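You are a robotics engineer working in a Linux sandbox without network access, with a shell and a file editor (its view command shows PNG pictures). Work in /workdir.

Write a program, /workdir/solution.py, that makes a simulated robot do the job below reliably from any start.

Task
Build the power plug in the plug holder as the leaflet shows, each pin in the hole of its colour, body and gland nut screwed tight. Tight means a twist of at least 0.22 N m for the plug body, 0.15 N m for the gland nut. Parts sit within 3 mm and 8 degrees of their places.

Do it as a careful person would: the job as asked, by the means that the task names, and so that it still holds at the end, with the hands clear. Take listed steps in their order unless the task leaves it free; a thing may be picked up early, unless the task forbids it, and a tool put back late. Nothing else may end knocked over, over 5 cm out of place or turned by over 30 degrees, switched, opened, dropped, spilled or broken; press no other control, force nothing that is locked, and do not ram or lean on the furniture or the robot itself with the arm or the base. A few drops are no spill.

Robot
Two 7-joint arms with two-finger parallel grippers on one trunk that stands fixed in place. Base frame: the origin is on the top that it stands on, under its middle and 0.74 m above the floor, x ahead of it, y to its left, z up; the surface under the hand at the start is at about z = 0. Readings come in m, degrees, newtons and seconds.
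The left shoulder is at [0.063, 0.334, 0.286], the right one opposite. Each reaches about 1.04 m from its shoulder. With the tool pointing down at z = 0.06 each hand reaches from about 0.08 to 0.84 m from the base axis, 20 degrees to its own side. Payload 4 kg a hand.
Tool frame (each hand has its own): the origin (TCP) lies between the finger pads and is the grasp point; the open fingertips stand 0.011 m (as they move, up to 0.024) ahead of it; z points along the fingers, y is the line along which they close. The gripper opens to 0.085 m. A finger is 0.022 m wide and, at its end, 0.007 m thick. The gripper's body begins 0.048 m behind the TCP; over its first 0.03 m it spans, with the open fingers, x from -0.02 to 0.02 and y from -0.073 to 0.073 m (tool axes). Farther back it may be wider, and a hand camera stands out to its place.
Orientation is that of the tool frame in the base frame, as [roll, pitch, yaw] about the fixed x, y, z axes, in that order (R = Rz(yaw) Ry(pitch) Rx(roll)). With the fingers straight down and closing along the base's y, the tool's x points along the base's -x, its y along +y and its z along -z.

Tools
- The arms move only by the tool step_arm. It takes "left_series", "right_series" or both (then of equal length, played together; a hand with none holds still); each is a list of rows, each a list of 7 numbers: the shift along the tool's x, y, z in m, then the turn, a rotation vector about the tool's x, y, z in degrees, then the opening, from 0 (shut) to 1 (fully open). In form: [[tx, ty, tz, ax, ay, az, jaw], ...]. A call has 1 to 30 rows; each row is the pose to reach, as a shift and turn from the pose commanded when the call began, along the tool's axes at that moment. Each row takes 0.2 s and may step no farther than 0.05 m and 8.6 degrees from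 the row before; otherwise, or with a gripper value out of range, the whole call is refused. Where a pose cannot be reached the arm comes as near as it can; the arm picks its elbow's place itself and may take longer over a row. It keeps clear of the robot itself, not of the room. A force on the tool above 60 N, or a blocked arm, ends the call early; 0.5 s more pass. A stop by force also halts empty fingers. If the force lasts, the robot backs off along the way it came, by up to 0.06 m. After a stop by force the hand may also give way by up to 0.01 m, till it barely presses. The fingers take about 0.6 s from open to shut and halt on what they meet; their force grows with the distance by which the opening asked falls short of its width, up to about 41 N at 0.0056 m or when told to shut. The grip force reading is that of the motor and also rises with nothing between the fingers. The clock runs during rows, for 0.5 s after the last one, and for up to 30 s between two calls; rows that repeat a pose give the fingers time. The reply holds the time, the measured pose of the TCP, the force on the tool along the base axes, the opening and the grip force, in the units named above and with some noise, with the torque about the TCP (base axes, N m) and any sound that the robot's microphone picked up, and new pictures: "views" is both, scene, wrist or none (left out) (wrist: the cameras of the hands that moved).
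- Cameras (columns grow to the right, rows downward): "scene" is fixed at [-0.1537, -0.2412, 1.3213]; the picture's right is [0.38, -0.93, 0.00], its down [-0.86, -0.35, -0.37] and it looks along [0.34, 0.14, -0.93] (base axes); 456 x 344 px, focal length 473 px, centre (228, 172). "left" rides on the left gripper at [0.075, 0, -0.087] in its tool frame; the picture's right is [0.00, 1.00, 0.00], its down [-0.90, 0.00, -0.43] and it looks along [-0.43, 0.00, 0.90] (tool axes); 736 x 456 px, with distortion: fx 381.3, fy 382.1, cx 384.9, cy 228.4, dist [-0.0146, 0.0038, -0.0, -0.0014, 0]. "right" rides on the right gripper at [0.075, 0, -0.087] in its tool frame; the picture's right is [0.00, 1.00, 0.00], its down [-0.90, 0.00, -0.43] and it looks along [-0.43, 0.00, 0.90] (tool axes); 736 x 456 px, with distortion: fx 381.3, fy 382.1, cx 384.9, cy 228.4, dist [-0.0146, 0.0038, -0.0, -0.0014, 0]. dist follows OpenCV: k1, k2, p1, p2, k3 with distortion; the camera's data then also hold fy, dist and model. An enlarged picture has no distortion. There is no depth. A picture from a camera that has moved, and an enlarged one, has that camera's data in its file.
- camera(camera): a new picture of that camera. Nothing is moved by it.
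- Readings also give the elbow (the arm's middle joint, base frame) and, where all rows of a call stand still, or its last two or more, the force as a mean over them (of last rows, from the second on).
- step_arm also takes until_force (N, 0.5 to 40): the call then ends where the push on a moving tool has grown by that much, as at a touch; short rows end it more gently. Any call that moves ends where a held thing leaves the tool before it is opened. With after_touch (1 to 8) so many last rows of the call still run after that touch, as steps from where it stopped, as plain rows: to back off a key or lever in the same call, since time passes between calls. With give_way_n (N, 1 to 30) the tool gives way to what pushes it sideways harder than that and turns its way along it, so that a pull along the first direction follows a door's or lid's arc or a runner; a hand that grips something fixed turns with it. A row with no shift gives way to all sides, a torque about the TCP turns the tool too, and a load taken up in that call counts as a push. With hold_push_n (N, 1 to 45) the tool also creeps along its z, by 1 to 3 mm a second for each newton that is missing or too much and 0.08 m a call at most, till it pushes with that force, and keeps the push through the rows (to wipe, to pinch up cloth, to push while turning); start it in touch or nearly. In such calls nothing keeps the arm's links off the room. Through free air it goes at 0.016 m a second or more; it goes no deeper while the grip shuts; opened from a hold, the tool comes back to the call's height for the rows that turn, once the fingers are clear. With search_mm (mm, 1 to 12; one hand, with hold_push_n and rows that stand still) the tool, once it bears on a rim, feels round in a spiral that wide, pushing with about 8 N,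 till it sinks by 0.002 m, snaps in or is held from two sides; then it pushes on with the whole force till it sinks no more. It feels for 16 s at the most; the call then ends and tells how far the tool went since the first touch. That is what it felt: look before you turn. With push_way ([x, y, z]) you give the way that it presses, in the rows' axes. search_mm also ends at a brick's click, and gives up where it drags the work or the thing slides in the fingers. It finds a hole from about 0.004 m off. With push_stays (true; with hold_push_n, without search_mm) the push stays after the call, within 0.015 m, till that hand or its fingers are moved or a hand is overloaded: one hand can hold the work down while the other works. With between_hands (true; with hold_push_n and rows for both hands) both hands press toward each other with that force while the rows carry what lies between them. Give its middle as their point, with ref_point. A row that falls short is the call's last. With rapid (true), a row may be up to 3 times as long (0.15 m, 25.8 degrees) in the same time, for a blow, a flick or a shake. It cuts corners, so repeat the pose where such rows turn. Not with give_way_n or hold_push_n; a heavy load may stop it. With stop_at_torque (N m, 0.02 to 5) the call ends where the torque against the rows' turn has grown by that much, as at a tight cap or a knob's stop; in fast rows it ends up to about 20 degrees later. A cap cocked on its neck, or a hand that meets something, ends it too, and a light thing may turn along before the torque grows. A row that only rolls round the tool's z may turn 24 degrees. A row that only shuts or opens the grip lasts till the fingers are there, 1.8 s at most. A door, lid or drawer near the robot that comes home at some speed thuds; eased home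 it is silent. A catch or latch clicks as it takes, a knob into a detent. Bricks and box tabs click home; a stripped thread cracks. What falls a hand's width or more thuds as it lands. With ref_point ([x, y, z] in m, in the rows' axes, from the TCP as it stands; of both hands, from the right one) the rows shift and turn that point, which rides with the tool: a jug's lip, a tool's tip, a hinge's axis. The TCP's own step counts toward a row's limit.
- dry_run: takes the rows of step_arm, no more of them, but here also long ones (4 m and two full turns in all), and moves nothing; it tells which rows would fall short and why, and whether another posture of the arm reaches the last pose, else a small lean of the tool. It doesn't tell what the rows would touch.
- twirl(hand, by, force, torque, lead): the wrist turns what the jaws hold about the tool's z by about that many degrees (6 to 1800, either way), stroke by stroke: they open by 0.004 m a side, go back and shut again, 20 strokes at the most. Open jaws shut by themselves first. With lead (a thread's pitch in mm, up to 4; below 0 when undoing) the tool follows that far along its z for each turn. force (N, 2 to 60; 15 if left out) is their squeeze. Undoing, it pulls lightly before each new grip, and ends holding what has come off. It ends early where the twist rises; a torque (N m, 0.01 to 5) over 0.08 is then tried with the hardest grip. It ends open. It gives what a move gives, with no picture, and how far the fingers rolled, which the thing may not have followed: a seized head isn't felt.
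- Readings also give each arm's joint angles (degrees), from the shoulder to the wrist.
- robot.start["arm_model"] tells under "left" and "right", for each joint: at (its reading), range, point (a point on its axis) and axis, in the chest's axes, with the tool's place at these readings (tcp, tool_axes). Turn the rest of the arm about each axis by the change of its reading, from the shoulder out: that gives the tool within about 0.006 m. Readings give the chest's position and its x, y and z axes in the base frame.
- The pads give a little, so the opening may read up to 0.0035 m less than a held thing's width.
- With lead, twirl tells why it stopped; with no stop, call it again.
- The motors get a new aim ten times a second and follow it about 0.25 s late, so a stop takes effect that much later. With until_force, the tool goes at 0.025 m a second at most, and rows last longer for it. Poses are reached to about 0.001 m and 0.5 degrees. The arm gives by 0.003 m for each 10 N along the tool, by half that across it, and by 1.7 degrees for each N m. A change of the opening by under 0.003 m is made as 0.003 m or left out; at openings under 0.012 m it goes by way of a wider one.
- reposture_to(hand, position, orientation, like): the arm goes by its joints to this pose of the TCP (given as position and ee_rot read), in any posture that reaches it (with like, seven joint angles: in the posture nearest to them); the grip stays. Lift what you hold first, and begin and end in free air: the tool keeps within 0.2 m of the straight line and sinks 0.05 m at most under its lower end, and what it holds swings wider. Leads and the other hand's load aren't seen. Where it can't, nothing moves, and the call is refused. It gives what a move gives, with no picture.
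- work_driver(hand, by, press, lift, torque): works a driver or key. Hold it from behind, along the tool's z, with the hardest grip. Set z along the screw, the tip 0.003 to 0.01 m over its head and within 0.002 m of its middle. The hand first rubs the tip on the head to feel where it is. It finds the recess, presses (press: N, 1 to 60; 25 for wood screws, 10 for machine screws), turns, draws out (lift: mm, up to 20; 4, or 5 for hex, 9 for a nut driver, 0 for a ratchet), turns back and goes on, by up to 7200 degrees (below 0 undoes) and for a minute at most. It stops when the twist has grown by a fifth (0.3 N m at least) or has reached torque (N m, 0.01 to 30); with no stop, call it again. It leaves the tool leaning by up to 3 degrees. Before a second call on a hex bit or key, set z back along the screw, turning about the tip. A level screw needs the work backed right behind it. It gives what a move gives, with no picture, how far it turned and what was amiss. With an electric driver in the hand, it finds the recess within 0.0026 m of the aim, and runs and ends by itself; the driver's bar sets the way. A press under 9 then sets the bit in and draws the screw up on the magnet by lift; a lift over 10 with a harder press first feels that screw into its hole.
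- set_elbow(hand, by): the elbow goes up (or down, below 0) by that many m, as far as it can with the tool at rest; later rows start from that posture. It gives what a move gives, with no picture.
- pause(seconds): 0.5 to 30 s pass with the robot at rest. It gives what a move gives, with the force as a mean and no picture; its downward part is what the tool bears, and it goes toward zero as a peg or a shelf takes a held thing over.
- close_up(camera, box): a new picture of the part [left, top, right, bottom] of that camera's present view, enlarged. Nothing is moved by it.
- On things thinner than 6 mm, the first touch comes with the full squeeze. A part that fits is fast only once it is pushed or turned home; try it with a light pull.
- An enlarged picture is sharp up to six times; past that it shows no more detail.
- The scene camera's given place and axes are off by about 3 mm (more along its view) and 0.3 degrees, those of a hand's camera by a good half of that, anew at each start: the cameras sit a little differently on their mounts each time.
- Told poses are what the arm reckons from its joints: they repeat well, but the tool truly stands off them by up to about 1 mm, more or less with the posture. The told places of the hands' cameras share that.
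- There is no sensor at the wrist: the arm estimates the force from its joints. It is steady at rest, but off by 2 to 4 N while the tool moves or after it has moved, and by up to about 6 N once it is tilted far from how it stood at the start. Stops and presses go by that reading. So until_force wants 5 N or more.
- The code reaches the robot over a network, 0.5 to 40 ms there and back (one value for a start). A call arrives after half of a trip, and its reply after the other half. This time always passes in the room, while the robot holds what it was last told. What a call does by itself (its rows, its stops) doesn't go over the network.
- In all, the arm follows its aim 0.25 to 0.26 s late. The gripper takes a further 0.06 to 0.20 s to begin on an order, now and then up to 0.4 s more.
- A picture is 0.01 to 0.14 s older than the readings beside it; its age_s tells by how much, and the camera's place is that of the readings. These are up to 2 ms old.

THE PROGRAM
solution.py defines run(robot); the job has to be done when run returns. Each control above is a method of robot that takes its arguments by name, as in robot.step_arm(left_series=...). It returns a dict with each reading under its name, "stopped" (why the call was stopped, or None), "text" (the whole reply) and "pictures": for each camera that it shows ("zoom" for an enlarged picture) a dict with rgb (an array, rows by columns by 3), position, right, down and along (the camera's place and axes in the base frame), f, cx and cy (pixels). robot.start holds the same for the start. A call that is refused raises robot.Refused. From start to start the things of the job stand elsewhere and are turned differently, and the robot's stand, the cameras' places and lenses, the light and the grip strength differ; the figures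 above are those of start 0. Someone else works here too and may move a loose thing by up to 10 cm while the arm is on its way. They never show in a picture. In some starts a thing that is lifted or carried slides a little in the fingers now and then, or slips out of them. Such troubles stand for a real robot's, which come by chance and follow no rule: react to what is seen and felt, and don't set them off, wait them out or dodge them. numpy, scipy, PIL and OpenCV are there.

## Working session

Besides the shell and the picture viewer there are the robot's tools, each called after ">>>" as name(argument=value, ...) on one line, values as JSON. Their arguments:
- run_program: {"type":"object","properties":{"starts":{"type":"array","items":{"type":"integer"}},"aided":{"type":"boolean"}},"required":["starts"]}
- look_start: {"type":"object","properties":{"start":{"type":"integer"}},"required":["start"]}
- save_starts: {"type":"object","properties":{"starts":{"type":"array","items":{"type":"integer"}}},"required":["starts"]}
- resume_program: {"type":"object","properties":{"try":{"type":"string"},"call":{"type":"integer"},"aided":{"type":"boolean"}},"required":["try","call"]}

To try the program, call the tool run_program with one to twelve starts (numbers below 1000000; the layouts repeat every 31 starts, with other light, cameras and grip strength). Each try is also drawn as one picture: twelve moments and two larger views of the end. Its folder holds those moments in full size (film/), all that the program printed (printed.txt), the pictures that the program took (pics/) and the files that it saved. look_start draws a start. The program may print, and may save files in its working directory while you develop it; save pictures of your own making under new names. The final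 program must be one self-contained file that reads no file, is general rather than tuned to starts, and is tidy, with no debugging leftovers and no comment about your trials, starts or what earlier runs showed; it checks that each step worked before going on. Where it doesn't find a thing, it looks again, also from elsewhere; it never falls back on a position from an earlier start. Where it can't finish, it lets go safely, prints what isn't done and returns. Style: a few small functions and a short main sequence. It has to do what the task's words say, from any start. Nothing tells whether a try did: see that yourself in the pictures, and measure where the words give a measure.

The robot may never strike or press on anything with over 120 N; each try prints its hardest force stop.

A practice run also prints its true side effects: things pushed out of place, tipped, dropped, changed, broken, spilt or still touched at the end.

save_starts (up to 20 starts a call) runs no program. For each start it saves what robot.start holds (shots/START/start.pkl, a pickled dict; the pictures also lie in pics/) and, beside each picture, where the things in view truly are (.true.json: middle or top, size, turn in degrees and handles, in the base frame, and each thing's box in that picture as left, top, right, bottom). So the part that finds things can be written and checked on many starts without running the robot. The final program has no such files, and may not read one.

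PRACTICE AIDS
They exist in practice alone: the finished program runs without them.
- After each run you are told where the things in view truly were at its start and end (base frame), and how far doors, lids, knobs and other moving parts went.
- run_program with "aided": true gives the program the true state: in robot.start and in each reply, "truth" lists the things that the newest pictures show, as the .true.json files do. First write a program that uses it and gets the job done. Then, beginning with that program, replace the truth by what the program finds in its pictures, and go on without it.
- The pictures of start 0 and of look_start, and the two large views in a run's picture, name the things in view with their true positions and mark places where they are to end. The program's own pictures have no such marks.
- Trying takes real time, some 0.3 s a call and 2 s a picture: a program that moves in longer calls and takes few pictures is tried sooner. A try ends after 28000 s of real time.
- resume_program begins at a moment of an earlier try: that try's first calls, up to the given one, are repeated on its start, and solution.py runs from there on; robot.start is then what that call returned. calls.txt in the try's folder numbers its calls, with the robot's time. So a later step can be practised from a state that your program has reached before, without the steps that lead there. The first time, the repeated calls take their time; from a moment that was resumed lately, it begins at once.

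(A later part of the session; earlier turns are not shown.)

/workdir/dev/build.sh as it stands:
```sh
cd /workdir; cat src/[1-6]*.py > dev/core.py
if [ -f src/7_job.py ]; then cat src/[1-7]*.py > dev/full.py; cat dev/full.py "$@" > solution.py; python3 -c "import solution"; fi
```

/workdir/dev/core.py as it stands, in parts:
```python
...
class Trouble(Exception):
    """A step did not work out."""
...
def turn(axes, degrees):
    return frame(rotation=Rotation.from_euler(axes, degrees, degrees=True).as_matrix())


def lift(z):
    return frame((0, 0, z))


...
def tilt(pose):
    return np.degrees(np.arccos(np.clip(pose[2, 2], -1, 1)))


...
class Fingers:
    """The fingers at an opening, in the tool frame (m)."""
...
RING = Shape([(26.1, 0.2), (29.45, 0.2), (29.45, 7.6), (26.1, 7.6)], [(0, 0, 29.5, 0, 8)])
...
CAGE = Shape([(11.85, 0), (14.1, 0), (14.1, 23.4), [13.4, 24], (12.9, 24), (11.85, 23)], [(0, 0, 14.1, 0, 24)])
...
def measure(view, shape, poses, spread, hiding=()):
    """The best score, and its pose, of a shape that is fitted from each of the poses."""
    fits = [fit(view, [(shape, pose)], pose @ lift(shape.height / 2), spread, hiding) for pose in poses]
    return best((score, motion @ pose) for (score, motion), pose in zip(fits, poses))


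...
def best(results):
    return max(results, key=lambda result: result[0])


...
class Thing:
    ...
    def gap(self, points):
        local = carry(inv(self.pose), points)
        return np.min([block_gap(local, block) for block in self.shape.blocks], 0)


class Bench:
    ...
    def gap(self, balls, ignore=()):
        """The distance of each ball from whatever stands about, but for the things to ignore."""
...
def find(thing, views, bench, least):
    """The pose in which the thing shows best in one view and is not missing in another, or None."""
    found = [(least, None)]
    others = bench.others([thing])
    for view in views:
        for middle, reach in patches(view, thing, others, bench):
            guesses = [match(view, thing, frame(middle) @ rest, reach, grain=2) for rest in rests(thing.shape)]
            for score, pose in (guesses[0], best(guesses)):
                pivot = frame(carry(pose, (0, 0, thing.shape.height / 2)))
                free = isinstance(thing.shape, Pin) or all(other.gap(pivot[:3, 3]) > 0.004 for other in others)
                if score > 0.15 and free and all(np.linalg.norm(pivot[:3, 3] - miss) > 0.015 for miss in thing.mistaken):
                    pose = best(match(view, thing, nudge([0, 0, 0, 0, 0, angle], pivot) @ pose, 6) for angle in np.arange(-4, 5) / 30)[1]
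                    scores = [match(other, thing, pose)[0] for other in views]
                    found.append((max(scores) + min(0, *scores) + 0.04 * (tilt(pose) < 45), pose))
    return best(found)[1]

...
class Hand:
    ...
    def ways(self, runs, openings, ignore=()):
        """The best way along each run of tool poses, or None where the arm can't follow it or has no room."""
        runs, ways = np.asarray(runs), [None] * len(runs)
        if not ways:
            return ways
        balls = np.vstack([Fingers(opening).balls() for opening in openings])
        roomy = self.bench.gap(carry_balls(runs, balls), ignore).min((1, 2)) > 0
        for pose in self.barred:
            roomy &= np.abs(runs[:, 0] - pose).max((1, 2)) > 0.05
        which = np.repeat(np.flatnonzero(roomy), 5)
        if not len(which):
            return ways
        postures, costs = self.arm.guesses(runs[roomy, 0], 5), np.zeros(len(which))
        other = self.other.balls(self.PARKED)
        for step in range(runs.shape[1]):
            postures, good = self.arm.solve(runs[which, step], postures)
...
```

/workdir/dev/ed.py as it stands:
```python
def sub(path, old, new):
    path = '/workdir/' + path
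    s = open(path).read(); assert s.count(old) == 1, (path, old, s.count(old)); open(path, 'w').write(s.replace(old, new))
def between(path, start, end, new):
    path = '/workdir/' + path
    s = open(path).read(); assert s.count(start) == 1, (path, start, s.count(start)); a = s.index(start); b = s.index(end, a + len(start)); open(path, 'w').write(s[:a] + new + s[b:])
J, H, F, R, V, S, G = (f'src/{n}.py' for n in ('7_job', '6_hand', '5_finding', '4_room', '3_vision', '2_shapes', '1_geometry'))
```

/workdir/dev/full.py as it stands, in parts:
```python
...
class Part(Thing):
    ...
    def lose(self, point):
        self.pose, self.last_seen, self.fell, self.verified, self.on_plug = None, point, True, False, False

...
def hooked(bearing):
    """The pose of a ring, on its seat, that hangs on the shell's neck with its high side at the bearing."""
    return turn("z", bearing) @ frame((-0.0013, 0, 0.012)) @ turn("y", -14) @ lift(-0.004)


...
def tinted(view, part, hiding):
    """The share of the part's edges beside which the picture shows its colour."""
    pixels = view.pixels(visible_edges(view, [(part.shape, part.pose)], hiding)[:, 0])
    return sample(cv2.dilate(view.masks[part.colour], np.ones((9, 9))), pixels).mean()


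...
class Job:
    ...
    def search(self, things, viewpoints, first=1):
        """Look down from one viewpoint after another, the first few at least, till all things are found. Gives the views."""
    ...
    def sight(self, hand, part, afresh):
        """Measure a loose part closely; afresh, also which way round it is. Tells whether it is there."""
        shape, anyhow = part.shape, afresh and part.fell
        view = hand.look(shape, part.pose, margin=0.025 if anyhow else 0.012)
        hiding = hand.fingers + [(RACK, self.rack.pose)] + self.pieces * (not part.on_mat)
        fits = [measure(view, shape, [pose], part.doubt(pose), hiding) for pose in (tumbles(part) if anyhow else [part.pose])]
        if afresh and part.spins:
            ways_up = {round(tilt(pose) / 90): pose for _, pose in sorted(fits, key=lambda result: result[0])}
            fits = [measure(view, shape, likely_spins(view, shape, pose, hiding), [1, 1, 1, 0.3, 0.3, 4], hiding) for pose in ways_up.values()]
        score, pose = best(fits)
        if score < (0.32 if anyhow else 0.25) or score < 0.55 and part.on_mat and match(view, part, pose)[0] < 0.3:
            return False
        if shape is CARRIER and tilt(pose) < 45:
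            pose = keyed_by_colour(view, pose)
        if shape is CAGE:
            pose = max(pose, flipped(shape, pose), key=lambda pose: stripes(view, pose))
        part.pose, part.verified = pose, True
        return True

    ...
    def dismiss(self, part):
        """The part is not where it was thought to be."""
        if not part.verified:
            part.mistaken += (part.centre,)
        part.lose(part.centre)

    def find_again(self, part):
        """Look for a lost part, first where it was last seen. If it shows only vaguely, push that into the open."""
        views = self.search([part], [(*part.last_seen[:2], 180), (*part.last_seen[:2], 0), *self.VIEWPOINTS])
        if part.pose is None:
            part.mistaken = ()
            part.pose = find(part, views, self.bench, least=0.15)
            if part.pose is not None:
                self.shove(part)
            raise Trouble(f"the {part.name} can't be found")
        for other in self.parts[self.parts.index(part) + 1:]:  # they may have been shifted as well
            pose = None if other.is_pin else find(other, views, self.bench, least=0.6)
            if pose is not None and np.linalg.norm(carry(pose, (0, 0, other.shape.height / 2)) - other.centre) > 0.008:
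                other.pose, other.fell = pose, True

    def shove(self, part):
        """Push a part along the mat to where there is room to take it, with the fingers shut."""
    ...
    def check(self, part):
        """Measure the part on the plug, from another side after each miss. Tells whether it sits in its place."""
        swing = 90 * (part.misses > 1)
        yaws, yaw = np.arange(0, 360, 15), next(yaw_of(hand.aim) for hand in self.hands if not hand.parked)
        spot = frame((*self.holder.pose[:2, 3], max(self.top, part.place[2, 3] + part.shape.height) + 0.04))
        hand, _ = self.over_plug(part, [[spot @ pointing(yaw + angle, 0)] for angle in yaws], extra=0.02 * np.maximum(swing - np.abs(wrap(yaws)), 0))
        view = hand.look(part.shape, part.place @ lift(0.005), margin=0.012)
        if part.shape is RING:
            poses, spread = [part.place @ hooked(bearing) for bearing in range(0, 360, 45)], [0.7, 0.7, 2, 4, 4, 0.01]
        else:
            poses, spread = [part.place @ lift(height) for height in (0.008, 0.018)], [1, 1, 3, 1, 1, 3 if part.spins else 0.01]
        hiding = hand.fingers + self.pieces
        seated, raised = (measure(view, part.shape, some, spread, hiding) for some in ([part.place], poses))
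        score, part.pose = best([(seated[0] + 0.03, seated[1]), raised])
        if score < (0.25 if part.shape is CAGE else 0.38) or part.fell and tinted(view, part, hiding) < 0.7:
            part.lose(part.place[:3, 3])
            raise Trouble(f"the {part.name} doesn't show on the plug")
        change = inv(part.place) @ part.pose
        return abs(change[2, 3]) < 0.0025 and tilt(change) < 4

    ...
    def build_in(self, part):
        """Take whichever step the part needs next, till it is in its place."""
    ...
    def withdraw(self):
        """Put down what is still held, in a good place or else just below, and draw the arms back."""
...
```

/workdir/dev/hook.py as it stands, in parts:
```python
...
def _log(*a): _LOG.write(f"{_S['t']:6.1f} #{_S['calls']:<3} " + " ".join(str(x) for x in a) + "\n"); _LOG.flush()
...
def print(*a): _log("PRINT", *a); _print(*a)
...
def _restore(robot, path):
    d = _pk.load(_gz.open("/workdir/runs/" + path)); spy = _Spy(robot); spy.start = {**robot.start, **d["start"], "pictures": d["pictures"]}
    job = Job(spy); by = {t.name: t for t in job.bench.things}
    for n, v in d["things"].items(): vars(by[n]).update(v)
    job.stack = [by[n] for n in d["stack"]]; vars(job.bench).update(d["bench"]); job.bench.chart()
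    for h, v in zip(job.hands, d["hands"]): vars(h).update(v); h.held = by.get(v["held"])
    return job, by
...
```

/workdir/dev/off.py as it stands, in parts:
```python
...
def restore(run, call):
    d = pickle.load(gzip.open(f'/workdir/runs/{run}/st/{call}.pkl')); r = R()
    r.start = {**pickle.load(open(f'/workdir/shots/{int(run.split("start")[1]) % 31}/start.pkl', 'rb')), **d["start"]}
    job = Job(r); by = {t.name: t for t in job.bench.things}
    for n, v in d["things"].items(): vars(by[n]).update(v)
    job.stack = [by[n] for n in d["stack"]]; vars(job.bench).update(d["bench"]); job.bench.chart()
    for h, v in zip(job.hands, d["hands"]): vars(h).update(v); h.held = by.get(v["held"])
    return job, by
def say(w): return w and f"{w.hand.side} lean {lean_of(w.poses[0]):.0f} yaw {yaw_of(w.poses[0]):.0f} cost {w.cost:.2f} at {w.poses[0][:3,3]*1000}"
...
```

View /workdir/dev/a.png

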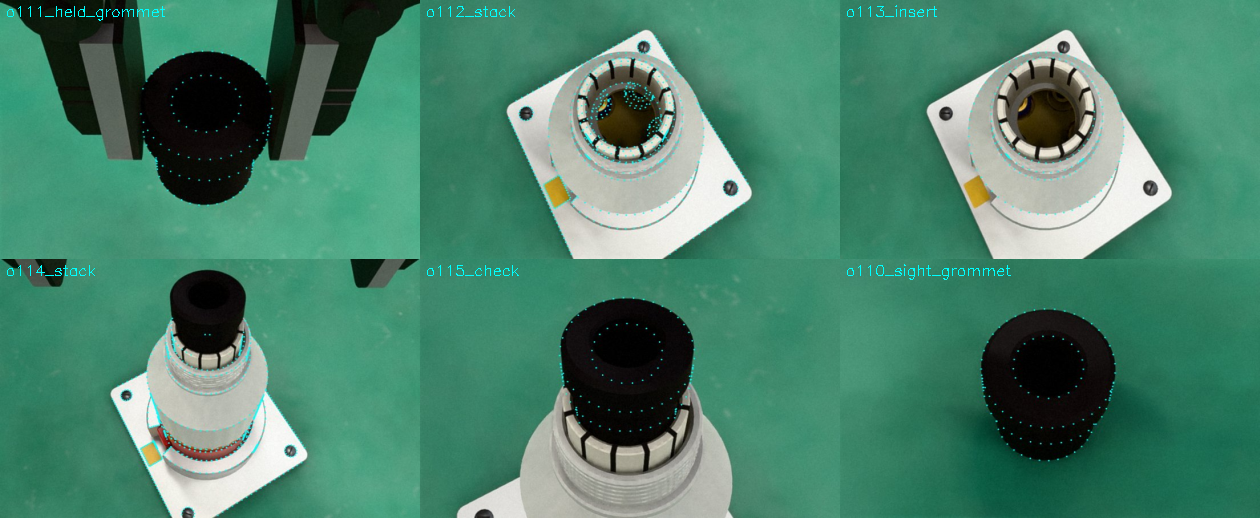

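```bash
cd /workdir; ls runs/053_start76/pics | sed -n '100,112p'; ls runs/053_start76/pics | wc -l; cat runs/053_start76/pics/$(ls runs/053_start76/pics | grep zoom.json | head -1) | head -c 900; echo; for r in 68 69 70 75 79 74; do grep -A6 "sight_held cage" runs/053_start$r/log.txt | grep -v "sight_stack\|insert" | cut -c1-190; echo; done
```

```text
1120_right.png
1124_right.json
1124_right.png
1128_right.json
1128_right.png
1132_right.json
1132_right.png
1136_right.json
1136_right.png
1145_left.json
1145_left.png
1148_left.json
1148_left.png
556
{"position": [0.4018, -0.2603, 0.3109], "right": [-0.0008, -1.0, 0.0013], "down": [-0.9039, 0.0012, 0.4277], "along": [-0.4277, -0.0008, -0.9039], "f": 766.0, "cx": 374.0, "cy": 242.0, "age_s": 0.039}
 940.1 #473 sight_held cage o104 [0.42, 0.39, 0.4, 0.42, 0.4, 0.4, 0.39, 0.39, 0.38] [-1.1  0.5  1.8 -0.2 -0.2  0.1] left lean 30 yaw -210 cost 0.09 at [144.01 222.79 172.86] 0.0281 [0.4s]
 943.8 #476    step_arm STOP stopped in row 6 (left hand): until_force [ 0.7 -0.1  0.6] z 0.1882 []
 960.5 #477    step_arm STOP stopped in row 2 (left hand): it sank and bears again, or is held from two sides [0.9 0.8 0.2] z 0.1778 []
 960.5 #477    FEEL [ -3.    1.9 -10.4] ["left joints allow a turn about the tool's z of: [310.0, -180.0]", 'the left tool went since the first touch: [-0.0033, 0.0021, -0.0099]', 'stopped i
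 960.5 #477    let_go cage part at [  5.6  -3.    3.6  -4.    1.3 151.9] [0.9 0.8 0.2]

 834.6 #452 sight_held cage o105 [0.53, 0.51, 0.5, 0.49, 0.55, 0.54, 0.53, 0.51, 0.43] [-0.5 -0.  -2.   0.4  6.1  0. ] right lean 0 yaw -195 cost 0.09 at [240.15 224.71 170.74] 0.0281 [0.4s]
 839.5 #455    step_arm STOP stopped in row 7 (right hand): until_force [-3.   0.7 -0.1] z 0.1838 []
 848.5 #456    step_arm STOP stopped in row 2 (right hand): it sank and bears again, or is held from two sides [-1.2  0.3  0.1] z 0.1708 []
 848.5 #456    FEEL [ -2.1  -0.1 -13. ] ["right joints allow a turn about the tool's z of: [110.0, -290.0]", 'the right tool went since the first touch: [-0.0031, -0.0005, -0.0132]', 'stoppe
 848.5 #456    let_go cage part at [   3.    -1.5    0.6    2.7   -2.  -166. ] [-1.2  0.3  0.1]

 627.9 #356 sight_held cage o95 [0.58, 0.46, 0.48, 0.47, 0.46, 0.46, 0.47, 0.49, 0.42] [-0.1 -0.7  0.2  0.   0.5  0. ] left lean -0 yaw 90 cost 0.12 at [240.69 123.74 171.02] 0.0281 [0.4s]
 632.3 #359    step_arm STOP stopped in row 6 (left hand): until_force [-0.8 -0.4  0.7] z 0.1852 []
 635.5 #360    step_arm STOP stopped in row 2 (left hand): it sank and bears again, or is held from two sides [-0.5 -0.2  1.7] z 0.1703 []
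 635.5 #360    FEEL [  0.9   0.4 -14.9] ["left joints allow a turn about the tool's z of: [230.0, -210.0]", 'the left tool went since the first touch: [0.0004, 0.001, -0.0137]', 'stopped in 
 635.5 #360    let_go cage part at [  -1.     0.2   -1.     0.3   -0.3 -120. ] [-0.5 -0.2  1.7]

 676.0 #397 sight_held cage o102 [0.53, 0.5, 0.53, 0.51, 0.53, 0.55, 0.49, 0.5, 0.42] [-0.8  0.4 -1.5 -0.1  3.6  0. ] left lean -0 yaw -150 cost 0.13 at [239.71  73.85 170.1 ] 0.0281 [0.5s]
 681.5 #400    step_arm STOP stopped in row 8 (left hand): until_force [-2.1 -1.1  2.4] z 0.1706 []
 681.5 #400    let_go cage part at [  0.4  -0.1   0.4   0.    0.2 -59.6] [-2.1 -1.1  2.4]
 684.9 #403    travel left glide  0.9s [ 71.  10.  20. 120.  -4.  51. -80.] off [15. 17. -3.  4.]

 607.1 #360 sight_held cage o93 [0.55, 0.58, 0.58, 0.39, 0.55, 0.57, 0.56, 0.58, 0.42] [-0.1 -0.  -1.8 -0.3 -5.3  0. ] left lean 0 yaw -240 cost 0.15 at [288.72  75.63 170.25] 0.028 [0.4s]
 611.5 #363    step_arm STOP stopped in row 6 (left hand): until_force [ 0.   1.9 -0.5] z 0.1828 []
 629.4 #364    FEEL [  0.8  -2.3 -13.1] ["left joints allow a turn about the tool's z of: [240.0, -270.0]", 'the left tool went since the first touch: [0.0, -0.0012, 0.0]']
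 629.4 #364    let_go cage part at [  -0.8    2.    -0.4   -0.6    0.  -134.4] [2.  5.  7.3]
 633.6 #367    travel left glide  1.2s [ 28.  15. -24. 115.   7.  52.  -9.] off [-19. -23.   7.  -7.]

 718.8 #393 sight_held cage o99 [0.47, 0.48, 0.45, 0.48, 0.49, 0.46, 0.51, 0.47, 0.48] [-0.1 -0.4 -1.5 -0.  -2.4 -0. ] right lean 0 yaw -75 cost 0.17 at [190.1  -25.51 170.35] 0.028 [0.4s]
 723.9 #396    let_go cage part at [ 0.1 -0.2 -0.9 -0.1 -0.1 -0.3] [ 1.1 -0.9  6.6]
 727.5 #399    travel right glide  1.0s [ 63.  12.  -4. 116.   1.  52.  37.] off [-2. -3.  1. -1.]
 728.5 #402 check cage True tint 0.93 absent gromm 0.56 tint 0.44 o103 [0.34, 0.4, 0.25] [ 0.3  0.3 -7.8 -1.1  0.3 -0. ] [ 0.2  0.1  0.2 -1.1  0.3 -0. ] true [190. -25. 141.] yaw -105 tilt 0
```

```bash
cd /workdir/dev; python3 - <<'EOF'
from ed import *
sub(F, "+ 0.04 * (tilt(pose) < 45), pose))", "+ 0.04 * (tilt(pose) < 45) - 0.15 * (tilt(pose) > 135), pose))")
sub(F, """                free = isinstance(thing.shape, Pin) or all(other.gap(pivot[:3, 3]) > 0.004 for other in others)
""", """                free = isinstance(thing.shape, Pin) or all(other.gap(pivot[:3, 3]) > 0.004 for other in others)
                free &= all(np.linalg.norm(pivot[:2, 3] - foot[:2]) > 0.05 for foot in bench.feet)
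""")
sub(J, "anyhow = part.shape, afresh and part.fell", "anyhow = part.shape, afresh and (part.fell or tilt(part.pose) > 135)")
sub(J, """        if not part.verified:
            part.mistaken""", """        if part.fell and not part.verified:
            part.mistaken""")
between(J, "    def find_again", "        for other in self.parts", '''    def find_again(self, part):
        """Look for a lost part, first where it was last seen.

        If it doesn't show, look on the plug next, or else push what looks most like it into the open."""
        views = self.search([part], [(*part.last_seen[:2], 180), (*part.last_seen[:2], 0), *self.VIEWPOINTS])
        if part.pose is None:
            part.mistaken, part.misses = (), part.misses + 1
            part.pose = find(part, views, self.bench, least=0.15)
            if part.pose is None or part.misses % 2 == 0:
                part.pose, part.on_plug = part.place, True
            else:
                self.shove(part)
            raise Trouble(f"the {part.name} can't be found")
''')
sub(H, """        if not ways:
            return ways
        balls = np.vstack([Fingers(opening)""", """        if not ways:
            return ways
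        if len(runs) > 300:
            return self.ways(runs[:300], openings, ignore) + self.ways(runs[300:], openings, ignore)
        balls = np.vstack([Fingers(opening)""")
between(J, "        if part.shape is RING:\n            poses, spread", "            part.lose(part.place", """        hiding, least = hand.fingers + self.pieces, 0.25 if part.shape is CAGE else 0.38
        if part.shape is RING:
            poses, spread = [part.place @ hooked(bearing) for bearing in range(0, 360, 45)], [0.7, 0.7, 2, 4, 4, 0.01]
        else:
            poses, spread = [part.place @ lift(height) for height in (0.008, 0.018)], [1, 1, 3, 1, 1, 3 if part.spins else 0.01]
        seated, raised = (measure(view, part.shape, some, spread, hiding) for some in ([part.place], poses))
        score, part.pose = best([(seated[0] + 0.03, seated[1]), raised])
        if score < least:
            cocked = [pose @ turn("zxz", [-bearing, 10, bearing]) for pose in poses[:2] for bearing in range(0, 360, 60)]
            score, part.pose = measure(view, part.shape, cocked, [1, 1, 3, 4, 4, spread[5]], hiding)
        if score < least or part.fell and tinted(view, part, hiding) < 0.7:
""")
EOF
cd ..; sh dev/build.sh dev/hook.py; cd dev; cat > t18.py <<'EOF'
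from off import *
run = "053_start76"
job, by = restore(run, 395 if os.path.exists(f"/workdir/runs/{run}/st/395.pkl") else 440)
print(sorted(os.listdir(f"/workdir/runs/{run}/st")))
EOF
ls ../runs/053_start76/st | tr '\n' ' '; ls ../runs/053_start76/pics | grep -E "^4[34]" | tr '\n' ' '; cat exp.py drop.py
```

```text
1045.pkl 1106.pkl 113.pkl 1167.pkl 1228.pkl 141.pkl 163.pkl 185.pkl 207.pkl 229.pkl 254.pkl 276.pkl 296.pkl 36.pkl 367.pkl 394.pkl 400.pkl 440.pkl 491.pkl 524.pkl 582.pkl 636.pkl 694.pkl 753.pkl 798.pkl 83.pkl 837.pkl 893.pkl 929.pkl 986.pkl 433_zoom.json 433_zoom.png 434_zoom.json 434_zoom.png 441_zoom.json 441_zoom.png 442_zoom.json 442_zoom.png 445_zoom.json 445_zoom.png 448_zoom.json 448_zoom.png SEED, P_PIN, P_OTHER = 2, 0.8, 0.45

# ======== practice only: let go of a part in mid-carry, to exercise the recovery
_D = dict(plan=None, carried=0)
_step0 = Hand.step
def _step(h, poses, **o):
    if _D["plan"] is None:
        rng = np.random.default_rng(int(abs(sum(h.robot.start["right_joint angles"])) * 1000) + int(h.robot.start["pictures"]["scene"]["rgb"].sum()) + SEED)
        _D["plan"] = {t.name: rng.uniform(0.04, 0.26) for t in h.bench.things if rng.random() < (P_PIN if "pin" in t.name else P_OTHER)}
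    if not h.held: _D["carried"] = 0
    elif not o and h.held.name in _D["plan"]:
        run_ = _D["carried"] + np.cumsum(np.linalg.norm(np.diff(np.array([h.aim, *poses])[:, :3, 3], axis=0), axis=1)); _D["carried"] = run_[-1]
        k = int(np.searchsorted(run_, _D["plan"][h.held.name]))
        if k < len(poses):
            del _D["plan"][h.held.name]; poses = poses[:k + 2]; part = h.held
            rows = [[*c[:3, 3], *rotvec(c), min(1, (part.width + 0.012) / 0.085) if i >= k - 1 else 0] for i, c in enumerate(inv(h.aim) @ poses)]
            h.aim = poses[-1]; _log("DROP", part.name, (poses[k][:3, 3] * 1000).round())
            h.robot.step_arm(views="none", **{f"{h.side}_series": rows}); h.robot.pause(seconds=2)
            return h.call("pause", seconds=0.5)
    return _step0(h, poses, **o)
Hand.step = _step
_bi = Job.build_in
def _bi2(j, part):
    try: _bi(j, part)
    except Trouble:
        _log("LOST", part.name, _true(part.name))
        if not part.is_pin: raise
        for h in j.hands:
            if h.held: j.set_down(h, part)
Job.build_in = _bi2
def print(*a): _log("PRINT", *a)
```

```bash
cd /workdir; cat > dev/x_res.py <<'EOF'

def run(robot):
    job, by = _restore(robot, "053_start76/st/440.pkl")
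    g = by["grommet"]; g.pose, g.on_plug, g.fell = g.place, True, False
    try:
        for part in job.parts[len(job.stack) - 1:]: job.build_in(part)
    except Trouble as t: print("Not done", t)
    job.withdraw(); _log("END")
EOF
sh dev/build.sh dev/hook.py dev/x_res.py; sed -n 438,442p runs/053_start76/calls.txt
```

```text
438 775.8 s pause
439 775.8 s close_up
440 777.2 s close_up
441 781.9 s step_arm
442 782.9 s pause
```

>>> resume_program(try="053_start76", call=440, aided=true)

```text
start 76: the program ran to its end; ended at 1006 s after 90 calls; force stops 0; side effects: none; picture: runs/054_start76/film.png
truly, at the start (base frame, m): plug shell middle [0.413, 0.314, 0.032], turned 48.0 degrees; contact carrier middle [0.22, 0.405, 0.015], turned -132.0 degrees; green contact pin middle [0.28, -0.298, 0.049], turned -90.0 degrees; black contact pin middle [0.28, -0.336, 0.048], turned -90.0 degrees; blue contact pin middle [0.28, -0.26, 0.048], turned -90.0 degrees; pin retainer middle [0.215, -0.034, 0.006], turned 146.0 degrees; sealing ring middle [0.442, 0.0, 0.004], turned 1.0 degrees; clamping cage middle [0.108, -0.055, 0.012], turned 150.0 degrees; cable grommet middle [0.38, -0.291, 0.013], turned -89.0 degrees; plug body middle [0.114, 0.047, 0.03], turned -175.0 degrees; gland nut middle [0.335, -0.436, 0.017], turned 84.0 degrees; leaflet middle [0.634, -0.001, 0.133], turned -103.0 degrees; strip guide middle [0.27, -0.885, 0.014], turned -90.0 degrees; top plate middle [0.2, -0.96, 0.007], turned -90.0 degrees; strip guide middle [0.27, -1.025, 0.014], turned -90.0 degrees
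truly, at the end (base frame, m): plug shell middle [0.289, 0.075, 0.042], turned -91.0 degrees; sealing ring middle [0.291, 0.075, 0.061], turned -25.0 degrees; cable grommet middle [0.29, 0.075, 0.149], turned -69.0 degrees; plug body middle [0.29, 0.075, 0.104], turned -9.0 degrees; gland nut middle [0.29, 0.075, 0.15], turned 1.0 degrees
Trying again: the grommet doesn't sit in its place.
```

```bash
cd /workdir; ls runs | tail -1; cat runs/054*/log.txt | sed -E 's/\[(0\.[0-9]+, ){10,}[0-9., ]*\]/[..]/' | cut -c1-220 | grep -v "travel\|STATE\|twirl" | head -30
```

```text
054_start76
 779.3 #3   sight_stack o1 [0.72] [ 0.1 -0.1  0.1  0.  -0.1  0. ] [2.1s]
 779.3 #4   check grommet False  o2 [..] [ 1.4 -0.6 -0.8  5.1  2.1 -0. ] [ 1.1  0.6  7.4 10.1 -6.5  0.5] true [290.  76. 157.] yaw -139 tilt 12 [2.8s]
 779.3 #4   PRINT Trying again: the grommet doesn't sit in its place.
 779.3 #4   plan grommet left lean -11 yaw 75 cost 0.08 at [292.85  81.55 184.21] [0.4s]
 784.9 #7   sight grommet True o3 [0.67] [ 0.1  0.4  0.1 -0.   0.   0. ] [289.6  76.3 156.8] yaw -179.6 tilt 12 true [290.  76. 157.] yaw -139 tilt 12 [0.1s]
 786.9 #10  sight grommet True o4 [0.66] [0.1 0.2 0.1 0.  0.1 0. ] [289.6  76.1 157. ] yaw -179.6 tilt 12 true [290.  76. 157.] yaw -139 tilt 12 [0.1s]
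 794.7 #17  sight_held grommet o5 [0.55, 0.58, 0.57, 0.47, 0.45, 0.52, 0.57, 0.56, 0.55] [-1.  -0.  -3.   0.1 -1.2  0. ] left lean -0 yaw 60 cost 0.06 at [289.54  75.24 177.48] 0.0266 [0.3s]
 794.7 #18  sight_stack o6 [0.54] [-0.2 -0.  -0.2 -0.2  0.2 -0. ] [1.4s]
 800.5 #20     let_go grommet part at [ -0.2  -0.8  -0.8   0.   -0.1 -15.2] [-0.4  1.4  4.7]
 803.7 #22  insert o7 [0.59] [-0.1 -0.2  0.  -0.   0.   0.1] [1.9s]
 805.5 #25  sight_stack o8 [0.75] [-0.2  0.2  0.1  0.1 -0.1  0.1] [1.6s]
 805.5 #26  check grommet True tint 1.00 absent nut 0.15 tint 0.00 o9 [0.73, 0.73, 0.21] [ 0.6 -0.4 -0.8 -0.4  0.2 -0. ] [ 0.5 -0.5 -0.8 -0.4  0.2 -0. ] true [289.  74. 149.] yaw -155 tilt 0 [1.9s]
 805.5 #26  plan nut right lean -15 yaw 23 cost 0.32 at [ 332.5  -437.21   35.8 ] [0.8s]
 825.0 #33  sight nut True o10 [0.86] [ 1.9 -0.1 -0.3 -0.  -0.  -0. ] [ 335.4 -436.6   16.2] yaw 7.6 tilt 0 true [ 335. -436.   17.] yaw -6 tilt 0 [0.1s]
 827.0 #36  sight nut True o11 [0.83] [-0.1  0.4  0.4  0.   0.  -0. ] [ 335.3 -436.3   16.6] yaw 7.6 tilt 0 true [ 335. -436.   17.] yaw -6 tilt 0 [0.1s]
 841.9 #44  sight_held nut o12 [0.81, 0.81, 0.81, 0.33, 0.81, 0.81, 0.81, 0.81, 0.37] [ 1.  -0.2 -4.3 -0.  -0.1 -0. ] right lean -15 yaw -225 cost 0.14 at [290.43  73.79 174.78] 0.0446 [0.5s]
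 841.9 #45  sight_stack o13 [0.74] [-0.6  0.6 -0.1 -0.   0.3 -0.2] [1.7s]
 848.8 #47     let_go nut part at [  0.   -1.   -0.3   0.3   0.1 -59.6] [ 1.7 -3.3  5.6]
 851.3 #49  insert o14 [0.35] [ 0.3 -1.3 -0.   0.  -0.  -0. ] [2.4s]
 853.9 #52  sight_stack o15 [0.72] [-0.2  0.6  0.2  0.3  0.   0. ] [2.1s]
 853.9 #53  check nut True  o16 [0.87, 0.87, 0.25] [-0.1 -0.8 -0.6 -0.4 -0.  -0. ] [-0.  -0.9 -0.6 -0.4 -0.  -0. ] true [290.  75. 156.] yaw 106 tilt 0 [2.4s]
 860.2 #56  sight_stack o17 [0.73] [ 0.  -0.2  0.1  0.   0.   0.1] [1.9s]
 995.6 #84  screw  [2.8s]
 997.5 #87  sight_stack o18 [0.65] [ 0.7 -0.  -0.8 -0.1 -0.7 -0. ] [2.0s]
 997.5 #88  check nut True  o19 [0.83, 0.84, 0.26] [ 1.  -0.1 -7.6 -0.2  0.  -0. ] [ 1.  -0.2  0.3 -0.2  0.  -0. ] true [290.  75. 150.] yaw -89 tilt 0 [2.4s]
1005.7 #90  END
```

```bash
cd /workdir; sh dev/build.sh dev/hook.py; cd dev; free -m | head -2; cat > t18.py <<'EOF'
from off import *
import resource, time
job, by = restore("053_start70", 471)
for h in job.hands: h.reply = {**h.reply, f"{h.side}_joint angles": np.degrees(Hand.PARKED)}; h.parked = True; h.travel = lambda w: (print(say(w), resource.getrusage(0).ru_maxrss // 1000, "MB", time.time() - t), sys.exit())
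t = time.time(); print(by["grommet"].centre); job.shove(by["grommet"])
EOF
python3 t18.py
```

```text
               total        used        free      shared  buff/cache   available
Mem:            3984         423        3323          13         479        3561
[ 0.35 -0.32  0.01]
left lean 0 yaw 150 cost -4.49 at [ 334.1  -341.29   28.07] 363 MB 21.828521251678467
```

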